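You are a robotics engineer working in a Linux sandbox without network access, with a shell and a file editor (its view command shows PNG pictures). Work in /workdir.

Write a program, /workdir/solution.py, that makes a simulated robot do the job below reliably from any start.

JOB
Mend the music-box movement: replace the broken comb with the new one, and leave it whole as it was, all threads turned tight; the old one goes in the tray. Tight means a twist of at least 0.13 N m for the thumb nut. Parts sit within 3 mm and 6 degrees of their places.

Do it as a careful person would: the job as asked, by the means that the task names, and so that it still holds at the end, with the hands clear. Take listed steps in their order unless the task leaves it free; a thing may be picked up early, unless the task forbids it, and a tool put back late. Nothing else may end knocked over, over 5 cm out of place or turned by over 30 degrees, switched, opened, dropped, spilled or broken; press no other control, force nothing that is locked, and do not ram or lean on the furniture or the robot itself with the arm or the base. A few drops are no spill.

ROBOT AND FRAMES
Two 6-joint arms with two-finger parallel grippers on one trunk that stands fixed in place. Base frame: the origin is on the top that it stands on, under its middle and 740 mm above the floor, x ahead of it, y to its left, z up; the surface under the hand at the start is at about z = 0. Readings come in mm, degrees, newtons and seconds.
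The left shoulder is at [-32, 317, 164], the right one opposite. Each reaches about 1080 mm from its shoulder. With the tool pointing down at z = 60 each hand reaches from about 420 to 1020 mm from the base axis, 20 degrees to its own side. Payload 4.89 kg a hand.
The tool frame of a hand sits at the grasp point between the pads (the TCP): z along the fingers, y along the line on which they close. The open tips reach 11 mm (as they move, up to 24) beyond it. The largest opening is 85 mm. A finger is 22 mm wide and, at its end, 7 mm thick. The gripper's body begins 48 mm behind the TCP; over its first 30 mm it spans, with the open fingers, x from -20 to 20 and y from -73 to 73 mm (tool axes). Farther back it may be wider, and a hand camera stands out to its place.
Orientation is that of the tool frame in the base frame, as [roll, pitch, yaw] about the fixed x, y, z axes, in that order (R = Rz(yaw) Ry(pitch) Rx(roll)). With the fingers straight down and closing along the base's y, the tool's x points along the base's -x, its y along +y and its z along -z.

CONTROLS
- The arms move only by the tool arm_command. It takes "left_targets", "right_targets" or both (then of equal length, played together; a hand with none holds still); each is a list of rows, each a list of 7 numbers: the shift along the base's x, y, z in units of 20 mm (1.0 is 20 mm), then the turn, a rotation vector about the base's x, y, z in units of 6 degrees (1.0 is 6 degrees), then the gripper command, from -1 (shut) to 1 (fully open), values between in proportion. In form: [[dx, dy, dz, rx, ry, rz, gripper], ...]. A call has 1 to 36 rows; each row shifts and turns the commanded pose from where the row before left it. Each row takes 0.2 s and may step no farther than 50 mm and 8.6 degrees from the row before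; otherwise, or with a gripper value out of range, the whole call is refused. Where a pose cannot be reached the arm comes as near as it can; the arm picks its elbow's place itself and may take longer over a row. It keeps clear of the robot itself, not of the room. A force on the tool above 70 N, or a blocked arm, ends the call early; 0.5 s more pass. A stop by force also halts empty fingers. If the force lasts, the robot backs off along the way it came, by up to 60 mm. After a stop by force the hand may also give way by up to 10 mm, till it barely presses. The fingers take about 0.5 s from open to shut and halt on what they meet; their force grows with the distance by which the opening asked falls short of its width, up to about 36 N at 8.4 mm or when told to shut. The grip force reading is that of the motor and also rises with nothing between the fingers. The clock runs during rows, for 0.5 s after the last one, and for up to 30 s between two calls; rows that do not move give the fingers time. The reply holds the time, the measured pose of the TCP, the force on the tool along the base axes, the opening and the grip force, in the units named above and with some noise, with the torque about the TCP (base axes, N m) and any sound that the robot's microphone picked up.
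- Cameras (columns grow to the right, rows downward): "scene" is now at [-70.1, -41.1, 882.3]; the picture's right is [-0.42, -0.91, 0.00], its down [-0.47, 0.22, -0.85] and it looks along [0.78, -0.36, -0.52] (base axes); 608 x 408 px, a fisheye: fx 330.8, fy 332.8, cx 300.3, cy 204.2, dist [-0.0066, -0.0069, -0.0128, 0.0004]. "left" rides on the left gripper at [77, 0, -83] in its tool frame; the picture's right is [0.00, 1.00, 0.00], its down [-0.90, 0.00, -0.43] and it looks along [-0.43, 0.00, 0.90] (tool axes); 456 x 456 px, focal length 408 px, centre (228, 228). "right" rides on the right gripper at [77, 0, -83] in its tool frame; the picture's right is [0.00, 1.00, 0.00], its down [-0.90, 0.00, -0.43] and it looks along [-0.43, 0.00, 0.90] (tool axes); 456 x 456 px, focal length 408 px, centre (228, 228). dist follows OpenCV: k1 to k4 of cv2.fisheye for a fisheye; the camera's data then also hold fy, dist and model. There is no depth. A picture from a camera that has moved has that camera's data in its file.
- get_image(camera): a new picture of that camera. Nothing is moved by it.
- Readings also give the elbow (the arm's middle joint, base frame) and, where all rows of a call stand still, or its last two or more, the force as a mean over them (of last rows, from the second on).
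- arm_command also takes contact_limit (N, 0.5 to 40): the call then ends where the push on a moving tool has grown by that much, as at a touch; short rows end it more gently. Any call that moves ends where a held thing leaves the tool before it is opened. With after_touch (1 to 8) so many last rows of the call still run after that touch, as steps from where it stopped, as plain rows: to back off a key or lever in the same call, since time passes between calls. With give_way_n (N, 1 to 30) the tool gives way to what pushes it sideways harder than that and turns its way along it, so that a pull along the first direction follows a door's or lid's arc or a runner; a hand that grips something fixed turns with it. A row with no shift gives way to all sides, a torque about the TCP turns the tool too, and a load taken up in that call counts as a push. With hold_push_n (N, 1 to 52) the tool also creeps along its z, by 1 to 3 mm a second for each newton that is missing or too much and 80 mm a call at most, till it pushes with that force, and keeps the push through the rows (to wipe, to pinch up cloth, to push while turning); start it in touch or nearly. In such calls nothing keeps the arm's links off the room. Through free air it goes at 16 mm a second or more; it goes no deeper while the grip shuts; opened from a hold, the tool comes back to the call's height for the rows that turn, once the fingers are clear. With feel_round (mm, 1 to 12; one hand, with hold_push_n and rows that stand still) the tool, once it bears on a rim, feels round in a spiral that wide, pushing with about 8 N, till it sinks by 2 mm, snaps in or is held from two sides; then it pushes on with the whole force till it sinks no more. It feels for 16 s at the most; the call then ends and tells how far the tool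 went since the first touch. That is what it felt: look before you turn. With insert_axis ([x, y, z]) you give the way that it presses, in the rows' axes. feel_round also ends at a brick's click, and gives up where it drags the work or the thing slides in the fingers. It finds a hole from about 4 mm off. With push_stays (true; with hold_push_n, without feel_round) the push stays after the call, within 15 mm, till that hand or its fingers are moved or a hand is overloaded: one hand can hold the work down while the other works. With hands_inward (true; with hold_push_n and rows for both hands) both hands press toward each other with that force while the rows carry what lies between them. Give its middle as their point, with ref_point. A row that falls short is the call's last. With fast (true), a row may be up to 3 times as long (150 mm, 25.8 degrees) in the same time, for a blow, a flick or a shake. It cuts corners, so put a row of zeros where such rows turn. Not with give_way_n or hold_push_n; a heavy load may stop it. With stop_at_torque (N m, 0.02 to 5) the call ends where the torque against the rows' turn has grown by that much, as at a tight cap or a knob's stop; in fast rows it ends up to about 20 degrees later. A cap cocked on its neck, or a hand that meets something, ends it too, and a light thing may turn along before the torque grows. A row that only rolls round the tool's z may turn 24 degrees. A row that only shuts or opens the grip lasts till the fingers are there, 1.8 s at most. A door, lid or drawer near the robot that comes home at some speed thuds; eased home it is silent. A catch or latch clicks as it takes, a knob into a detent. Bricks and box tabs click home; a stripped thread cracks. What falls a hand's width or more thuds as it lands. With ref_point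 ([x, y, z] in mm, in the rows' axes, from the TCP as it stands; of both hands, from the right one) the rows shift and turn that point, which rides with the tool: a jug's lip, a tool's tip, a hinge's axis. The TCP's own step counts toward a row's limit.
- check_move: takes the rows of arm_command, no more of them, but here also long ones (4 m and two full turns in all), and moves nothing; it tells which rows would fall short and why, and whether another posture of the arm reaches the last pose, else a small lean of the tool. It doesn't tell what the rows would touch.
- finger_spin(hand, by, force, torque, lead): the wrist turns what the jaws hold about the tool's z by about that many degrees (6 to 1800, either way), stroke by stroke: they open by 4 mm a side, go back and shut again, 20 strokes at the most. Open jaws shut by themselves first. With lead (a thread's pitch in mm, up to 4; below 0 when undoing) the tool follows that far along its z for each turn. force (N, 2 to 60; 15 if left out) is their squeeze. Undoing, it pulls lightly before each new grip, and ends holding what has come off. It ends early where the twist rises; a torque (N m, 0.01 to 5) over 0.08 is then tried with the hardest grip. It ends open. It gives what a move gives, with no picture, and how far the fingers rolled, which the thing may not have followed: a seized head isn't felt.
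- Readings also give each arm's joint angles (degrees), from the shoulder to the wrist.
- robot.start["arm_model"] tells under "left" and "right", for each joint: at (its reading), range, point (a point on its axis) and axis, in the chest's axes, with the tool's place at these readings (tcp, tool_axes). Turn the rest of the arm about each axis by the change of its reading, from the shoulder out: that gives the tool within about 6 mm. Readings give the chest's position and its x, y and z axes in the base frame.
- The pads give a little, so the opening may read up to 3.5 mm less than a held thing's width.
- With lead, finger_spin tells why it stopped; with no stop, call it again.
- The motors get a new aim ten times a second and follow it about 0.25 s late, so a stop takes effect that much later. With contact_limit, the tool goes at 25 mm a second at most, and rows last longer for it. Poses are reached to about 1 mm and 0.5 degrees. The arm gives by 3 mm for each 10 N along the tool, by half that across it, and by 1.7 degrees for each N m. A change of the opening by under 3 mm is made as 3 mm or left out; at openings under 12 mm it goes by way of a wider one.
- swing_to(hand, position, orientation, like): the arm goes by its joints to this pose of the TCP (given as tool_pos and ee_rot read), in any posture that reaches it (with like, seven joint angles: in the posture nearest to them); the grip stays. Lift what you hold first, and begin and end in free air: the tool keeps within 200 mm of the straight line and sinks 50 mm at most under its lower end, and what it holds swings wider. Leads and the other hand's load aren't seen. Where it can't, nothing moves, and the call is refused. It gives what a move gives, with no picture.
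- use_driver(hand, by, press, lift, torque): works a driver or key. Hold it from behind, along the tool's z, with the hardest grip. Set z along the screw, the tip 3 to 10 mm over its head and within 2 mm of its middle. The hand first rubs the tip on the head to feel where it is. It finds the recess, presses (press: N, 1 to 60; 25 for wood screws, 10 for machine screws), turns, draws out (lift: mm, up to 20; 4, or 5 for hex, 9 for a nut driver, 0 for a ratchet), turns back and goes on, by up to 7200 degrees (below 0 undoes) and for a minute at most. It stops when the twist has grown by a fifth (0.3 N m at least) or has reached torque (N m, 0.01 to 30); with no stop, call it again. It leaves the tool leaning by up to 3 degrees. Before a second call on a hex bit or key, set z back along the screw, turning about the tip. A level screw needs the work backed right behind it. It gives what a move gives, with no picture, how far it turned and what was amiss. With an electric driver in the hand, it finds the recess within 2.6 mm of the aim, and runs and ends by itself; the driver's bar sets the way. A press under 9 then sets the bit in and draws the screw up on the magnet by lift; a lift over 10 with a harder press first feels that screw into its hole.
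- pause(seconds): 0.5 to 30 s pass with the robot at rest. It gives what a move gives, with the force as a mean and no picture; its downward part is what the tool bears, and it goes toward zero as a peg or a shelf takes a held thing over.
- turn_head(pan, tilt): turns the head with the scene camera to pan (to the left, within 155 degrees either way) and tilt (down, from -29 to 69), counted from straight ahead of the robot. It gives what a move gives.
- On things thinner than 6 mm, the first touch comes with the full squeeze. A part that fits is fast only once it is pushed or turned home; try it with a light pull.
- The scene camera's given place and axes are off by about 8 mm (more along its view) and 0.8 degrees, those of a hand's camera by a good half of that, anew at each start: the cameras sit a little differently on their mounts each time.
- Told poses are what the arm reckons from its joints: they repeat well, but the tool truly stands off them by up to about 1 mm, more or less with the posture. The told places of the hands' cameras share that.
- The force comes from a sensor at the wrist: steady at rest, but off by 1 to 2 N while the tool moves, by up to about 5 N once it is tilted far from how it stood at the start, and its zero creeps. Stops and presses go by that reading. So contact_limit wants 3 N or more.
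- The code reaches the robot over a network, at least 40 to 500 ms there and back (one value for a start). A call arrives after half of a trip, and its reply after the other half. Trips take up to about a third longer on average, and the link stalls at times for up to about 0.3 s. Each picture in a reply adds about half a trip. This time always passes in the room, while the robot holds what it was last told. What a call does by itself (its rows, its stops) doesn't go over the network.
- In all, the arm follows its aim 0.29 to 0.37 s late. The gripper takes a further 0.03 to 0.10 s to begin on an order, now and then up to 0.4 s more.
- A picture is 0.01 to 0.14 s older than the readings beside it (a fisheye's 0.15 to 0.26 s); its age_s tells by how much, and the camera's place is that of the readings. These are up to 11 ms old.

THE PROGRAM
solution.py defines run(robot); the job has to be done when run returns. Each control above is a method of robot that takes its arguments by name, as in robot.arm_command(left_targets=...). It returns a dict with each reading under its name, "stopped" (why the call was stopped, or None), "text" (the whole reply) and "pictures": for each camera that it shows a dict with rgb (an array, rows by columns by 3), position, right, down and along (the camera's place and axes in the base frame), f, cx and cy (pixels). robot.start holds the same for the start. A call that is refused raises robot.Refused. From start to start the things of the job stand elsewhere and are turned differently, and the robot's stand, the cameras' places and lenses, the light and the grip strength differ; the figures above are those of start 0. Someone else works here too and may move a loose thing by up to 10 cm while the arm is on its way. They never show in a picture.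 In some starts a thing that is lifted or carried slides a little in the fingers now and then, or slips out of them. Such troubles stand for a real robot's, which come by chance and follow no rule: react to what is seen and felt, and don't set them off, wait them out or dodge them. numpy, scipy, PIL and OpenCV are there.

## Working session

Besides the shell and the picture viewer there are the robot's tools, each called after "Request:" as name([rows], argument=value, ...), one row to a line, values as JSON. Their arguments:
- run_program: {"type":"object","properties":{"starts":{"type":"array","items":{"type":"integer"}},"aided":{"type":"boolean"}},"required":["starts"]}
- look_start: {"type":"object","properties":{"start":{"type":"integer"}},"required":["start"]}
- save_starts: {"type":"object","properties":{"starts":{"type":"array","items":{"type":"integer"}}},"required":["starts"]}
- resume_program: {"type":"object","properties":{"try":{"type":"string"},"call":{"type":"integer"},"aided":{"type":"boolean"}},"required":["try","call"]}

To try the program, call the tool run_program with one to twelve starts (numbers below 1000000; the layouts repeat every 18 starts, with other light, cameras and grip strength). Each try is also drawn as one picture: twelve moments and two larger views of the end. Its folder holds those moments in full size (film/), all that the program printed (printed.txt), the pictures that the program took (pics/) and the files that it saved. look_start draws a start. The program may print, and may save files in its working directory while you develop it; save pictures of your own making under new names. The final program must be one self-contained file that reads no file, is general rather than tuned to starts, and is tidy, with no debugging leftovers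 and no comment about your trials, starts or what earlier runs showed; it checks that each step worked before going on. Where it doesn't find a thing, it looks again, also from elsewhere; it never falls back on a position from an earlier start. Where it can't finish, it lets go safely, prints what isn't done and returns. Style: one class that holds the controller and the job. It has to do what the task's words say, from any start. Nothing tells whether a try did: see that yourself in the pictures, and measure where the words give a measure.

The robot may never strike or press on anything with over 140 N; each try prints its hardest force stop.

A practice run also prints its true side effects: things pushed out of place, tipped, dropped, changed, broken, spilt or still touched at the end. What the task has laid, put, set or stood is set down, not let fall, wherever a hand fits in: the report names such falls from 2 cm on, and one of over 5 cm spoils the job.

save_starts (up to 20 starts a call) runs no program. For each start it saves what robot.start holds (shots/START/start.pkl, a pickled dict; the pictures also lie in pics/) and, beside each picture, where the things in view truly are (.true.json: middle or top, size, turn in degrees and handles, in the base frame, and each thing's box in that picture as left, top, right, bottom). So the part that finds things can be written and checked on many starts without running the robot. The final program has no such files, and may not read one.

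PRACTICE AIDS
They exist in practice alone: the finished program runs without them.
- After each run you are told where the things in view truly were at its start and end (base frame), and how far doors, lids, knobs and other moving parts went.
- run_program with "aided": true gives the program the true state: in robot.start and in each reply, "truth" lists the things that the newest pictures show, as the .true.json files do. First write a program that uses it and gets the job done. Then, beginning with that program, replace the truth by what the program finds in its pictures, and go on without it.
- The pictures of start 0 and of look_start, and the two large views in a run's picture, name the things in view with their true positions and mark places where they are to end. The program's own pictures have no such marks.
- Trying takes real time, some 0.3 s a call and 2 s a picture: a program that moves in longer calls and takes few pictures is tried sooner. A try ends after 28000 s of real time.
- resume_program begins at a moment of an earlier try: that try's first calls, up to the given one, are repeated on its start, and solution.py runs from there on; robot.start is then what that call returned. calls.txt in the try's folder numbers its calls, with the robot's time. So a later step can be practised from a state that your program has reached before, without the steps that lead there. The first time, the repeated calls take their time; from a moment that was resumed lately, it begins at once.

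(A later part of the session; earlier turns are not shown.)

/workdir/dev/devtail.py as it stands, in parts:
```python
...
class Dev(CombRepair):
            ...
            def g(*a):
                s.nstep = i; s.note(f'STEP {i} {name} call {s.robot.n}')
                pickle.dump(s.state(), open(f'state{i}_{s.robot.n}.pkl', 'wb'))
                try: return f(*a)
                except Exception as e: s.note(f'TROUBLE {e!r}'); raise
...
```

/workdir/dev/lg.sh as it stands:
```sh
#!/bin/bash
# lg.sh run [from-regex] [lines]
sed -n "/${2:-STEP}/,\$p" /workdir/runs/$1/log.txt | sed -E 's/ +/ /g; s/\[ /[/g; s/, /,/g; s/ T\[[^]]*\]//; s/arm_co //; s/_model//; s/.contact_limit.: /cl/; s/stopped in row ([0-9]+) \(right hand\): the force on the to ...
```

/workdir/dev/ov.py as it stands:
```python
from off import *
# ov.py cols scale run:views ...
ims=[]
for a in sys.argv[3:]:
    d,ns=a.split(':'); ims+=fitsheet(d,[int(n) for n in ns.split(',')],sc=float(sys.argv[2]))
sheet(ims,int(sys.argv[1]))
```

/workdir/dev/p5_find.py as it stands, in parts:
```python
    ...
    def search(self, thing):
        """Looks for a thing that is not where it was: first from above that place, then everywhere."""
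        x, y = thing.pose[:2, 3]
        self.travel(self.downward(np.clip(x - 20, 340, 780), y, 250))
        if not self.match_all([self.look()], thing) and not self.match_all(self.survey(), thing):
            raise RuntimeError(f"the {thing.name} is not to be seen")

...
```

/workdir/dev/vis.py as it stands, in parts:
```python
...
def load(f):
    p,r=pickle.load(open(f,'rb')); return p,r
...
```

```bash
cd /workdir/dev; grep -h 'finger' ../runs/012_start4/log.txt | grep -v '#' | tail -3; ./lg.sh 012_start10 'STEP 8' 200 | sed -n '14,50p'; echo; ./lg.sh 012_start10 'STEP 1' 9; echo; ./lg.sh 012_start1 'STEP 5' 30
```

```text
     fingers rolled: 1160.0 | strokes: 7
     fingers rolled: 910.0 | strokes: 6
     fingers rolled: 101.0 | strokes: 3 | stopped: the twist at the wrist rose to the torque asked for
 #177 [475.4,-519.0,117.0] [-179.9,0.2,-69.1] F[0.0,0.0,-0.7] o22.0 g38.5 
 fit v46 movement -> [516.97 -493.77 0.01 20.88] q 0.59 moved [-0.16 -1.83 0.03 4.95]
 #179 [482.8,-536.7,118.1] [180.0,0.2,-69.2] F[0.4,-0.1,-1.1] o22.0 g38.9 
 fit v47 movement -> [516.94 -493.35 0.07 19.18] q 0.39 moved [2.33 -0.34 0.06 0.7 ]
 #181 [496.5,-492.8,250.0] [180.0,0.2,179.8] F[0.7,-0.3,-1.2] o22.0 g38.8 
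 fit v48 movement -> [508.28 -475.24 0.47 21. ] q 0.92 moved [-1.06 0.14 0.46 0.23]
 #183 [474.7,-519.5,118.5] [180.0,0.2,-69.2] F[0.8,-0.1,-0.3] o22.0 g39.4 
 fit v49 movement -> [517. -493.63 0.46 20.93] q 0.58 moved [-1.2 -1.64 -0.01 4.73]
 #185 [483.0,-537.2,117.4] [180.0,0.2,-69.3] F[-0.6,-0.5,-0.1] o22.0 g38.1 
 fit v50 movement -> [516.46 -491.96 0.51 20.51] q 0.57 moved [2.25 1.01 0.05 1.98]
 #187 [482.4,-535.9,114.4] [-179.7,0.6,-69.8] F[0.5,-0.2,-0.1] o22.0 g38.9 {cl6} 
 fit v51 nut -> [482.44 -535.34 87.79 110.38] q 0.83 moved [0.04 -0.04 0. -0. ]
 hold [-0.21 -0.05 26.62] was [-0.18 -0.02 26.62] turn [0. -0. -0.]
 fit v51 shape -> [516.55 -491.89 0.51 20.67] q 0.57 moved [0.11 0.03 0. 0.16]
 #189 [482.3,-534.8,91.3] [-180.0,0.2,-69.3] F[0.0,-0.5,-0.3] o22.0 g38.5 {cl6} 
 #190 [482.2,-534.8,90.9] [-180.0,0.2,-69.3] F[0.1,-0.4,-0.5] o22.0 g39.7 
 #191 [482.2,-534.8,90.9] [-180.0,0.2,-69.3] F[0.4,0.1,0.0] o22.0 g38.9 
 #192 [483.2,-535.1,90.5] [-180.0,0.2,-69.3] F[0.2,-0.1,-0.3] o22.0 g38.8 
 #193 [482.3,-535.8,91.3] [-180.0,0.2,-69.3] F[0.5,0.0,0.0] o22.0 g39.2 
 #194 [482.3,-534.6,77.9] [-180.0,0.2,-69.3] F[0.1,-0.3,-0.2] o22.0 g38.7 {cl4} 
 feel left 0.77
 #195 finger [482.1,-526.4,82.4] [179.6,0.5,179.7] F[0.3,-0.4,0.7] o0.0 g31.2  STOP the grip shut on nothing
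 fingers rolled: 290.0 | strokes: 2 | stopped: the grip shut on nothing
 #196 [482.1,-526.4,82.5] [179.6,0.6,179.7] F[0.2,-0.9,-0.2] o36.1 g0.1 
 #197 [482.4,-526.8,102.4] [179.6,0.6,179.7] F[-0.1,-0.1,-0.7] o36.1 g0.1 
 (after)
 #198 [482.1,-526.6,117.6] [179.6,0.5,179.7] F[0.1,-0.3,-0.6] o36.1 g0.1 
 fit v52 nut -> [482.84 -533.53 53.51 20.67] q 0.20 moved [0.76 0.94 0. 0. ]
STEP 9 tightening a thumb nut call 199
 #200 [359.8,-404.4,117.7] [-179.8,0.2,179.7] F[0.9,-0.6,-0.3] o36.1 g0.1 
 fit v53 nut -> [358.72 -404.1 0.51 -0.1 ] q 0.95 moved [0.16 -0.09 0. -0. ]
 #202 [358.3,-404.6,51.2] [-179.9,0.1,-179.8] F[-0.1,-0.6,0.5] o36.1 g0.1 {cl6} 
 fit v54 nut -> [359.23 -403.77 0.51 -0.1 ] q 0.80 moved [0.51 0.33 0. -0. ]
 #204 [359.2,-403.4,42.3] [179.9,-0.4,-179.8] F[0.0,-0.3,0.1] o36.1 g0.0 {cl6} 
 #205 [359.1,-403.8,27.3] [-179.9,0.1,179.7] F[0.4,-0.1,0.8] o36.1 g0.0 {cl4} 
 feel left 0.29
 #206 [359.1,-403.7,27.3] [180.0,0.1,179.7] F[0.4,0.3,0.7] o22.0 g39.7 

STEP 1 taking the cover off call 16
 #17 [744.7,-496.1,135.2] [179.9,0.0,179.9] F[0.5,-0.5,-0.3] o85.1 g0.1 
 #18 [510.6,-475.9,134.3] [-179.8,0.0,-158.2] F[0.4,-0.2,-0.5] o50.4 g0.0 
 fit v7 movement -> [511.23 -475.84 -0.5 22.06] q 0.63 moved [0.47 -0.1 -0.87 0.02]
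 #20 [511.9,-476.4,132.5] [179.8,0.3,-157.7] F[1.0,-0.2,-0.3] o50.4 g0.1 {cl6} 
 fit v8 shape -> [511.51 -475.93 -0.5 22.06] q 0.99 moved [0.22 -0.19 0. 0. ]
 fit v8 cover -> [511.69 -475.62 21.5 21.97] q 0.89 moved [0.29 0.22 0. -0.09]
 #22 [511.0,-474.8,123.6] [-179.8,-0.1,-158.2] F[0.6,0.0,0.3] o50.4 g0.0 {cl6} 
 #23 [512.2,-476.0,109.6] [-179.8,-0.1,-158.2] F[0.4,0.6,0.8] o50.4 g0.0 {cl4} 

STEP 5 laying the old comb in the tray call 88
 #89 [396.6,-559.4,117.7] [-180.0,0.0,-179.0] F[0.4,0.2,-1.4] o28.1 g0.0 
 #90 [552.4,-419.3,116.9] [-180.0,0.0,-138.9] F[-1.4,0.1,-0.6] o85.1 g0.1 
 fit v23 movement -> [580.94 -420.66 -0.52 -48.89] q 0.63 moved [-2.19 2.13 -1.38 -0.09]
 #92 [552.0,-418.4,65.9] [-179.9,0.0,-139.0] F[-0.2,-0.3,-0.9] o85.1 g0.1 {cl6} 
 fit v24 shape -> [581.26 -420.55 -0.52 -49.02] q 0.84 moved [0.13 0.31 0. -0.13]
 fit v24 old_comb -> [546.24 -423.93 35.48 -48.85] q 0.96 moved [-0.42 -0.66 0. 0.17]
 #94 [552.7,-418.8,57.9] [-179.9,0.0,-139.0] F[-0.2,0.3,-0.2] o85.1 g0.0 {cl6} 
 #95 [552.5,-418.7,57.2] [-179.9,0.0,-139.0] F[-0.3,0.7,-0.5] o85.1 g0.1 
 #96 [552.7,-418.3,47.8] [-179.9,0.0,-138.5] F[-0.2,0.1,-0.7] o85.1 g0.1 {cl4} 
 feel left -0.68
 #97 [552.7,-418.4,48.2] [-179.9,0.0,-138.5] F[-0.8,0.5,-0.4] o84.1 g42.3 
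 fit v25 old_comb -> [546.27 -423.38 35.48 -48.83] q 1.00 moved [-0.37 0.39 0. 0.02]
 hold [8.12 0.53 12.71] was [8.51 0.16 12.72] turn [0. -0. -0.02]
 #99 [552.3,-418.8,77.8] [-179.8,0.0,-138.5] F[0.0,0.3,-0.6] o58.3 g42.7 STOP stopped in row 11 (right hand): the held thing left the tool; the commanded pose is now the measured one
TROUBLE RuntimeError('the old comb slipped out of the fingers')
STEP 5 laying the old comb in the tray call 99
 #100 [552.4,-418.7,117.9] [-179.8,0.0,-138.5] F[-0.6,-0.2,-0.4] o84.8 g0.1 
 #101 [552.5,-418.7,117.8] [-179.8,0.0,-139.0] F[-0.6,-0.1,-0.6] o84.8 g0.1 
 fit v26 old_comb -> [549.37 -409.61 -0.52 -48.79] q 0.68 moved [0.29 2.05 0. 0.04]
 #103 [555.0,-404.2,118.0] [179.7,-0.1,-138.5] F[0.1,0.6,-0.8] o84.8 g0.1 
 fit v27 old_comb -> [547.92 -412.07 -0.52 -48.76] q 0.68 moved [-1.24 1.47 0. 0.02]
 #105 [554.0,-405.6,54.9] [-179.7,-0.1,-138.5] F[-0.7,0.5,0.4] o85.1 g0.0 {cl6} STOP touch r15
TROUBLE RuntimeError("something is in the hand's way")
STEP 5 laying the old comb in the tray call 105
 #106 [553.5,-405.2,118.0] [-179.9,0.0,-138.5] F[-0.1,0.4,-1.3] o84.8 g0.0 
 #107 [553.7,-406.6,117.7] [-179.9,0.0,-139.0] F[0.1,0.3,-0.4] o84.8 g0.0 
 fit v28 old_comb -> [548.17 -412.17 -0.52 -49.44] q 0.68 moved [-1.15 2.51 0. -0.68]
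 #109 [553.9,-406.7,54.7] [-179.6,-0.1,-139.0] F[-0.9,0.9,1.5] o85.1 g0.9 {cl6} STOP touch r15
TROUBLE RuntimeError("something is in the hand's way")
```

```bash
cd /workdir/dev; ./lg.sh 012_start9 'STEP 1' 38; echo; ./lg.sh 012_start9 'STEP 6' 26 | tail -14; grep -h 'heard\|sound\|thud' ../runs/012_*/log.txt | sort | uniq -c | head
```

```text
STEP 1 taking the cover off call 16
 #17 [360.1,-528.2,135.2] [179.7,0.1,180.0] F[-0.3,0.5,-0.1] o85.0 g0.0 
 #18 [608.3,-478.1,134.8] [-179.9,-0.2,149.1] F[0.3,0.1,0.2] o50.0 g0.1 
 fit v7 movement -> [606.71 -475.81 0.59 -30.7 ] q 0.46 moved [-1.5 -0.54 0.79 0.15]
 #20 [588.1,-478.6,249.8] [-179.9,0.2,179.9] F[0.3,0.3,-0.1] o50.4 g0.1 
 fit v8 movement -> [609.55 -478.46 0.13 -30.88] q 0.91 moved [1.04 0.11 0.33 -0.88]
 #22 [610.1,-478.6,135.3] [179.7,0.0,149.1] F[0.0,0.2,0.4] o50.0 g0.0 
 fit v9 movement -> [610.79 -478.69 0.46 -30.84] q 0.67 moved [1.18 0.43 0.32 0.04]
 #24 [610.5,-478.9,132.6] [179.8,-0.1,149.2] F[0.1,0.1,0.0] o50.0 g0.0 {cl6} 
 fit v10 shape -> [610.55 -478.73 0.46 -30.83] q 0.98 moved [-0.18 -0.15 0. 0.01]
 fit v10 cover -> [610.65 -478.77 22.46 -30.85] q 0.99 moved [0.1 0.01 0. -0.02]
 #26 [610.6,-478.8,124.8] [-179.7,-0.1,149.2] F[0.2,-0.2,0.5] o50.0 g0.1 {cl6} 
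 #27 [610.9,-479.0,110.2] [-179.7,-0.1,149.2] F[0.2,0.0,0.2] o50.0 g0.0 {cl4} 
 feel left -0.26
 #28 [610.8,-479.0,110.5] [179.9,-0.1,149.2] F[-0.2,-0.3,0.3] o23.4 g28.7 
 fit v11 cover -> [610.6 -478.94 22.46 -30.9 ] q 0.99 moved [0.14 -0.09 0. -0.09]
 hold [-0.04 -0.12 88.04] was [0.1 -0.03 88.04] turn [-0. -0. 0.09]
 #30 [610.8,-479.0,118.6] [180.0,-0.1,149.2] F[0.5,0.1,-2.2] o23.4 g28.3 
 spot dust cover [392. -576. 0.46 -0. ]
 #31 [610.4,-478.8,169.8] [180.0,-0.1,149.2] F[0.4,-0.1,-2.3] o23.4 g28.8 
 #32 [392.5,-576.2,170.1] [179.9,0.0,-180.0] F[0.6,0.1,-2.1] o23.1 g27.3 
 #33 [392.0,-575.7,127.0] [179.8,0.0,-180.0] F[-0.2,0.2,0.1] o0.0 g22.2 {cl4} STOP stopped in row 10 (right hand): the held thing left the tool; the commanded pose is now the measured one
TROUBLE RuntimeError('the dust cover slipped out of the fingers')
STEP 1 taking the cover off call 33
STEP 2 undoing a thumb nut call 33
 #34 [556.3,-478.3,117.9] [-179.7,0.2,149.1] F[0.2,0.0,-0.2] o36.0 g0.0 
 fit v12 movement -> [610.83 -478.9 0.61 -30.88] q 0.68 moved [2.35 1.21 0.15 -0.05]
 #36 [555.5,-479.6,103.6] [179.7,-0.3,149.1] F[0.2,0.0,0.3] o36.0 g0.0 {cl6} 
 fit v13 shape -> [610.72 -479.2 0.61 -30.82] q 0.83 moved [0.06 -0.32 0. 0.06]
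 fit v13 nut -> [555.6 -478.74 53.61 -30.82] q 0.61 moved [-0.57 0.16 0. 0. ]
 #38 [555.3,-478.2,96.3] [-179.8,0.2,149.1] F[0.2,0.1,0.5] o36.0 g0.0 {cl6} 
 #39 [555.5,-478.2,79.5] [179.7,-0.3,149.1] F[-0.1,0.0,0.4] o36.0 g0.1 {cl4} 
 feel left -0.61
 #40 finger [555.6,-478.1,81.1] [-179.9,-0.1,-50.1] F[0.5,-0.1,0.4] o32.9 g0.0  
 fingers rolled: -881.0 | strokes: 7
 #41 finger [555.0,-478.0,83.0] [-179.8,0.7,-50.2] F[0.4,-0.2,0.2] o32.9 g0.1  
 fingers rolled: -720.0 | strokes: 5
 #42 finger [555.3,-478.6,89.4] [179.5,0.8,-50.8] F[0.1,0.4,-0.4] o22.0 g28.5  STOP it has come off its thread and is still held

 #121 [403.1,-414.1,27.6] [-179.9,0.0,-101.3] F[0.6,0.5,-0.7] o84.0 g28.9 
 #122 [402.8,-414.2,119.3] [-179.9,0.0,-101.4] F[0.5,0.6,-1.6] o84.0 g28.6 
 #123 [582.2,-485.6,117.8] [-179.8,0.0,-121.6] F[0.8,0.7,-0.9] o84.0 g28.8 
 fit v33 movement -> [608.83 -478.29 0.47 -31.63] q 0.72 moved [1.82 0.91 -0.06 -0.02]
 #125 [581.2,-485.1,100.2] [-179.8,0.0,-121.6] F[0.9,0.4,-0.7] o84.0 g28.6 {cl6} 
 fit v34 comb -> [576.05 -492.1 86.97 -31.56] q 0.46 moved [-0.67 -0.88 0. -0.08]
 hold [8.65 0.75 13.24] was [7.77 0.08 13.24] turn [-0. 0. 0.08]
TROUBLE RuntimeError('there is no room on the table for the new comb')
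STEP 6 fitting the new comb call 126
 #127 [581.4,-485.1,118.6] [179.8,0.0,-121.6] F[0.6,0.5,-1.4] o84.0 g28.4 
 #128 [580.5,-484.5,118.2] [-179.7,0.0,-121.6] F[0.9,0.7,-1.4] o84.0 g28.0 
 fit v35 movement -> [608.96 -478.22 0.38 -31.7 ] q 0.72 moved [2.08 1.36 -0.09 -0.07]
 #130 [582.4,-484.6,100.4] [-179.7,-0.5,-122.1] F[0.8,0.2,-1.0] o84.0 g29.3 {cl6} 
 fit v36 comb -> [577.17 -491.68 87.24 -32.03] q 0.48 moved [-0.66 -0.89 0. -0.07]
```

View /workdir/runs/012_start9/film.png

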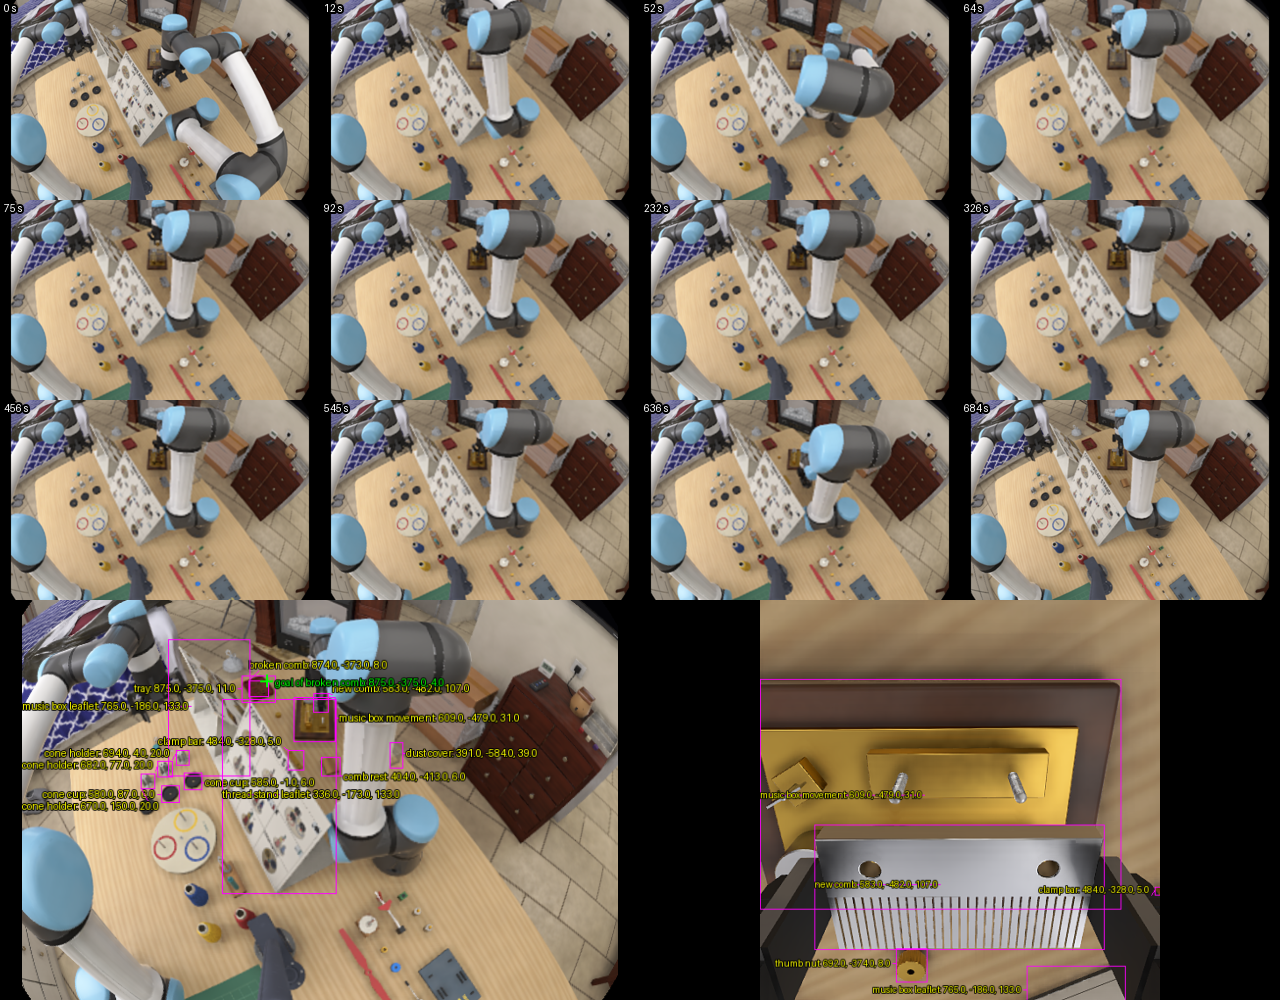

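```bash
cd /workdir/dev; python3 - <<'E'
import pickle,glob,re,numpy as np
last=None
for n in range(1,45):
    try: v=pickle.load(open(f'../runs/012_start9/v{n}.pkl','rb'))
    except: break
    for t in v['truth'] or []:
        if t['name']=='thread stand leaflet' and t['centre']!=last: last=t['centre']; print(n,last,v['tool'][:3,3])
for s in (0,1,2,3,4,5,6,7,8,9,10):
    L=open(f'../runs/012_start{s}/log.txt').read().split('\n'); out=[]
    for i,l in enumerate(L):
        if l.startswith('STEP'): st=l.split()[1]
        if l.startswith('    hold'):
            a,b,c=[np.array(x.split(),float) for x in re.findall(r'\[(.*?)\]',l)]; q=float(re.search(r' q (\S+)',L[i-1])[1]); nm=L[i-1].split()[2][:5]
            rel='(release)' in L[i-3]; first='F[' in L[i-3] and 'contact' not in L[i-3]
            if not first and (np.abs(a-b).max()>.45 or q<.6 or np.abs(c).max()>.5): out.append(f"{st}{nm}{'R' if rel else ''} {(a-b)[:2].round(1)} {c[2]:.1f} q{q}")
        if 'feel left' in l and i+1<len(L) and '(release)' in L[i+1] and st in '1234': out.append('L'+st+'='+l.split()[-1])
    print(s,re.search(r'o2[23]\.\d g(\S+)','\n'.join(L))[1],*out,sep='; ')
E
```

```text
1 [335.0, -175.0, 133.0] [ 454.2 -400.   392.3]
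2 [336.0, -174.0, 133.0] [ 674.1 -399.7  391.7]
4 [336.0, -173.0, 133.0] [ 360.7 -527.5   44.8]
0; 36.0; L1=8.40; L2=6.93; 3nut_m [0.6 0.2] 0.0 q0.89; L3=7.81; L4=7.90; 4bar_mR [-0.   0.6] -0.2 q0.72; 7bar_mR [ 0.5 -0.1] -0.2 q0.76
1; 42.9; L1=8.20; 2nut_m [-0.7 -0. ] -0.0 q0.89; L2=8.04; L3=7.74; L4=8.00
2; 29.7; L1=8.00; 2nut_m [ 0.6 -0. ] 0.0 q0.86; L2=7.70; L3=7.84; L4=8.10
3; 40.7; L1=8.40; 2nut_m [1.  0.1] 0.0 q0.6; L2=9.01; 3nut_m [2. 0.] -0.0 q0.8; L3=9.94; 3nut_mR [-0.  -0.1] -0.0 q0.57; L4=8.20; 5old_cR [1.1 0. ] 1.3 q0.45; 7bar_mR [ 0.5 -0.1] 0.1 q0.7
4; 29.3; L1=8.00; 2nut_m [1.2 0.1] 0.0 q0.68; L2=8.36; 3nut_m [0.8 0. ] -0.0 q0.62; L3=8.86; L4=8.00; 5old_cR [-0.3  0.5] 0.0 q0.93
5; 37.5; L1=8.20; L2=8.19; 3nut_m [2.2 0. ] 0.0 q0.66; L3=10.10; 3nut_mR [0. 0.] -0.0 q0.57; L4=8.20; 4bar_mR [ 0.6 -0.3] -0.8 q0.63; 5old_cR [1.6 0. ] -0.1 q0.49; 10coverR [0.  0.3] 0.5 q0.71
6; 32.7; L1=7.90; 2nut_m [ 2. -0.] 0.0 q0.6; L2=8.84; 3nut_m [1.3 0. ] 0.0 q0.83; L3=7.85; L4=8.00; 4bar_mR [ 0.1 -0. ] -1.3 q0.62; 5old_cR [1.3 1. ] -0.2 q0.6; 9nut_mR [-0.1 -0.1] -0.0 q0.57; 10cover [ 0.  -0.1] -0.6 q0.67; 10coverR [ 0.1 -0.1] -0.6 q0.71; 10cover [-0.3  0.5] 0.8 q0.64; 10coverR [ 0. -0.] -0.1 q0.52
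7; 40.6; L1=8.40; L2=7.41; L3=7.97; L4=7.70; 7bar_mR [ 0.9 -0. ] -0.2 q0.77
8; 36.1; L1=7.90; L2=6.66; 3nut_m [ 1.  -0.1] 0.0 q0.86; L3=9.63; L4=7.90; 4bar_mR [0.2 0.3] -0.8 q0.66; 5old_cR [2.1 0. ] 0.1 q0.66
9; 28.7; L2=7.59; 3nut_m [0.6 0. ] 0.0 q0.74; L3=7.66; L4=7.90; 6comb_ [0.9 0.7] 0.1 q0.46; 6comb_ [0.9 0.7] 0.1 q0.48; 6comb_ [0.9 0.7] 0.1 q0.48; 6comb_ [0.9 0.7] 0.0 q0.47; 6comb_ [0.9 0.7] 0.0 q0.48
10; 38.9; L1=7.50; 2nut_m [-0.7 -0.2] -0.0 q0.8; L2=7.65; L3=7.81; L4=7.30; 4bar_mR [-0.   0.5] -1.1 q0.64; 7bar_mR [ 1.4 -0.1] -0.1 q0.64
```

```bash
cd /workdir/dev; ./lg.sh 012_start0 'STEP 9' 14; echo; ./lg.sh 012_start5 'STEP 10' 200 | grep -v '^ #.*g[0-9.]* $' | sed -n '4,36p'; echo;  ./lg.sh 012_start6 'STEP 8' 200 | grep 'feel\|STEP\|fit.*\(shape\|movem\)' | head -34;  ./lg.sh 012_start14 'STEP 0' 200 | grep tray | head -3
```

```text
STEP 9 tightening a thumb nut call 184
 #185 [571.1,-315.6,118.6] [-179.8,0.0,179.7] F[0.4,-1.1,0.2] o36.4 g0.1 
 fit v49 nut -> [571.07 -316.16 0.24 0. ] q 0.98 moved [0.32 -0.04 0. 0. ]
 #187 [571.7,-316.1,49.6] [-179.9,-0.1,-179.8] F[-0.8,-0.9,0.5] o36.4 g0.0 {cl6} 
 fit v50 nut -> [571.07 -316.16 0.24 0. ] q 0.00 moved [0. 0. 0. 0.]
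TROUBLE RuntimeError('the thumb nut is not where it was')
STEP 9 tightening a thumb nut call 188
 #189 [571.3,-315.8,118.2] [179.9,-0.2,-179.8] F[-0.2,-0.1,-0.2] o36.4 g0.0 
 #190 [571.5,-315.9,118.1] [179.9,-0.2,-179.8] F[-0.3,0.0,-0.2] o36.4 g0.1 
 fit v51 nut -> [554.39 -338.02 0.24 0. ] q 0.00 moved [-0. 0. 0. 0.]
 #192 [550.9,-316.4,249.6] [-179.9,0.4,179.7] F[-0.5,-0.1,-0.1] o36.4 g0.1 
 fit v52 nut -> [636.77 -264.87 0.24 -0. ] q 0.64 moved [-0.35 0.48 0. -0. ]
 #194 [637.0,-264.7,118.3] [179.9,0.0,180.0] F[-0.5,-1.0,0.4] o36.4 g0.0 
 fit v53 nut -> [634.82 -260.63 0.24 -0. ] q 0.34 moved [-0.22 0.79 0. -0. ]

 fit v56 cover -> [612.07 -444.55 0.68 -30. ] q 0.75 moved [0.03 -0.46 0. 0.1 ]
 #226 [612.2,-444.7,102.8] [-179.7,-0.1,149.9] F[1.0,-0.5,0.3] o50.4 g0.0 {cl6} 
 #227 [612.5,-444.8,88.7] [179.8,-0.1,150.4] F[1.0,-0.7,0.3] o50.4 g0.2 {cl4} 
 feel left 0.02
 fit v57 cover -> [612.14 -444.43 0.68 -30.08] q 0.62 moved [-0.03 0.29 0. -0.03]
 hold [0.37 -0.02 88.22] was [0.35 -0.31 88.22] turn [-0. -0. 0.03]
 fit v58 movement -> [724.02 -327.07 0.86 -40.46] q 0.86 moved [0.94 0.03 0.18 -0.4 ]
 #234 [724.3,-327.5,141.4] [179.8,-0.1,139.9] F[0.8,-0.6,-2.2] o23.7 g37.7 {cl6} 
 fit v59 cover -> [723.99 -327.33 53.18 -40.46] q 0.78 moved [0.05 -0.19 -0. 0.11]
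 hold [0.32 -0.21 88.22] was [0.37 -0.02 88.22] turn [0. 0. -0.11]
 fit v59 shape -> [721.34 -324.95 0.86 -40.42] q 0.88 moved [-3.42 -0.12 0. 0.04]
 #236 [721.7,-326.0,117.5] [179.8,0.0,139.9] F[1.4,-0.8,-2.1] o23.7 g37.8 {cl6} 
 #239 [722.0,-325.2,113.8] [179.8,0.0,139.9] F[0.7,-0.4,-2.0] o23.7 g37.6 {cl4} STOP touch r7
 feel left 5.72
 #242 [721.1,-325.4,113.9] [179.8,-0.1,139.9] F[0.7,-0.7,-2.3] o23.7 g37.7 {cl4} STOP touch r7
 feel left 5.82
 #248 [722.0,-326.1,113.6] [179.8,-0.1,139.9] F[1.2,-0.7,-2.1] o23.7 g37.8 {cl4} STOP touch r6
 feel left 5.52
 #254 [722.7,-324.5,113.8] [179.8,-0.1,139.9] F[1.1,-0.2,-2.5] o23.7 g37.8 {cl4} STOP touch r6
 feel left 5.71
 #260 [721.1,-325.6,113.5] [179.8,-0.1,139.9] F[0.8,-0.4,-2.3] o23.7 g37.9 {cl4} STOP touch r7
 feel left 5.42
 #264 [720.8,-325.0,114.2] [179.8,0.1,139.9] F[2.6,-1.2,-2.6] o23.7 g38.4 {cl4} STOP touch r6
 feel left 6.12
 #270 [722.5,-326.6,113.7] [179.9,-0.4,139.9] F[1.1,0.0,-1.8] o23.7 g37.6 {cl4} STOP touch r6
 feel left 5.62
 spot dust cover [604. -440. 0.86 -30. ]
 #274 [604.5,-439.8,99.3] [179.7,0.0,150.3] F[1.3,-0.6,-2.1] o23.7 g37.5 {cl4} 
 #275 [604.5,-439.9,89.3] [179.7,0.0,150.3] F[0.9,-0.6,-1.9] o23.7 g38.6 {cl4} STOP touch r10
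 feel left 8.22
 (release)
 fit v60 cover -> [604.42 -439.35 1.08 -30.66] q 0.71 moved [-0.05 0.26 -0. -0.53]
 hold [0.37 0.05 88.22] was [0.32 -0.21 88.22] turn [-0. -0. 0.53]

STEP 8 tightening a thumb nut call 154
 feel left -0.64
 fit v46 movement -> [757.9 -342.21 1.44 5.71] q 0.50 moved [-2.7 0.7 0. 0.02]
 fit v47 movement -> [758.86 -340.14 2.38 5.59] q 0.82 moved [-0.56 0.73 0.94 0.98]
 fit v48 movement -> [757.83 -339.75 2.38 5.77] q 0.63 moved [-3.1 3.06 -0.01 0.17]
 fit v49 shape -> [757.6 -339.81 2.38 5.75] q 0.81 moved [-0.24 -0.04 0. -0.01]
 feel left 9.56
 feel left 6.76
STEP 9 tightening a thumb nut call 187
 feel left 0.22
 fit v54 movement -> [757.05 -339.03 0.85 5.35] q 0.67 moved [-0.22 3.17 -1.53 -0.41]
 fit v55 shape -> [756.9 -338.98 0.85 5.28] q 0.96 moved [-0.15 0.07 0. -0.07]
 feel left 12.93
 feel left 12.12
 feel left 13.33
 feel left 13.33
 feel left 13.32
 feel left 11.92
 feel left 13.33
 feel left 9.23
STEP 9 tightening a thumb nut call 238
 feel left 0.35
 fit v60 movement -> [757.14 -338.9 0.53 5.29] q 0.67 moved [0.46 2.4 -0.31 0.01]
 fit v61 shape -> [756.95 -339.16 0.53 5.32] q 0.95 moved [-0.21 -0.23 0. 0.03]
 feel left 10.71
 feel left 7.91
STEP 10 putting the cover back call 269
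 feel left 0.27
 fit v66 movement -> [757.92 -339.95 1.38 5.11] q 0.73 moved [0.89 -0.88 0.85 -0.21]
 feel left 7.15
STEP 10 putting the cover back call 290
 feel left 1.02
 fit v72 movement -> [757.92 -339.94 1.54 5.14] q 0.69 moved [2.34 -0.2 0.16 0.03]
 fit v1 tray -> [327.17 -183.09 0.21 -0.03] q 0.30 moved [0. 1.05 0. -0.03]
 fit v2 tray -> [688.55 -325.89 0.21 83. ] q 0.47 moved [1.29 0.15 0. 0.71]
 fit v3 tray -> [1027.01 -222.43 0.21 0.48] q 1.00 moved [3.1 3.51 0. 0.48]
```

```bash
cd /workdir/dev; grep -A12 'STEP 9' ../runs/012_start0/log.txt | grep -o 'view [0-9]*' | head -3;  grep -A22 'STEP 10' ../runs/012_start5/log.txt | grep -o 'view [0-9]*' | head -5; python3 ov.py 4 1.1 012_start0:49,50 012_start10:46,50 012_start5:55,56 012_start14:3 012_start9:34
```

```text
view 49
view 50
view 51
view 55
view 56
view 57
view 58
view 59
```

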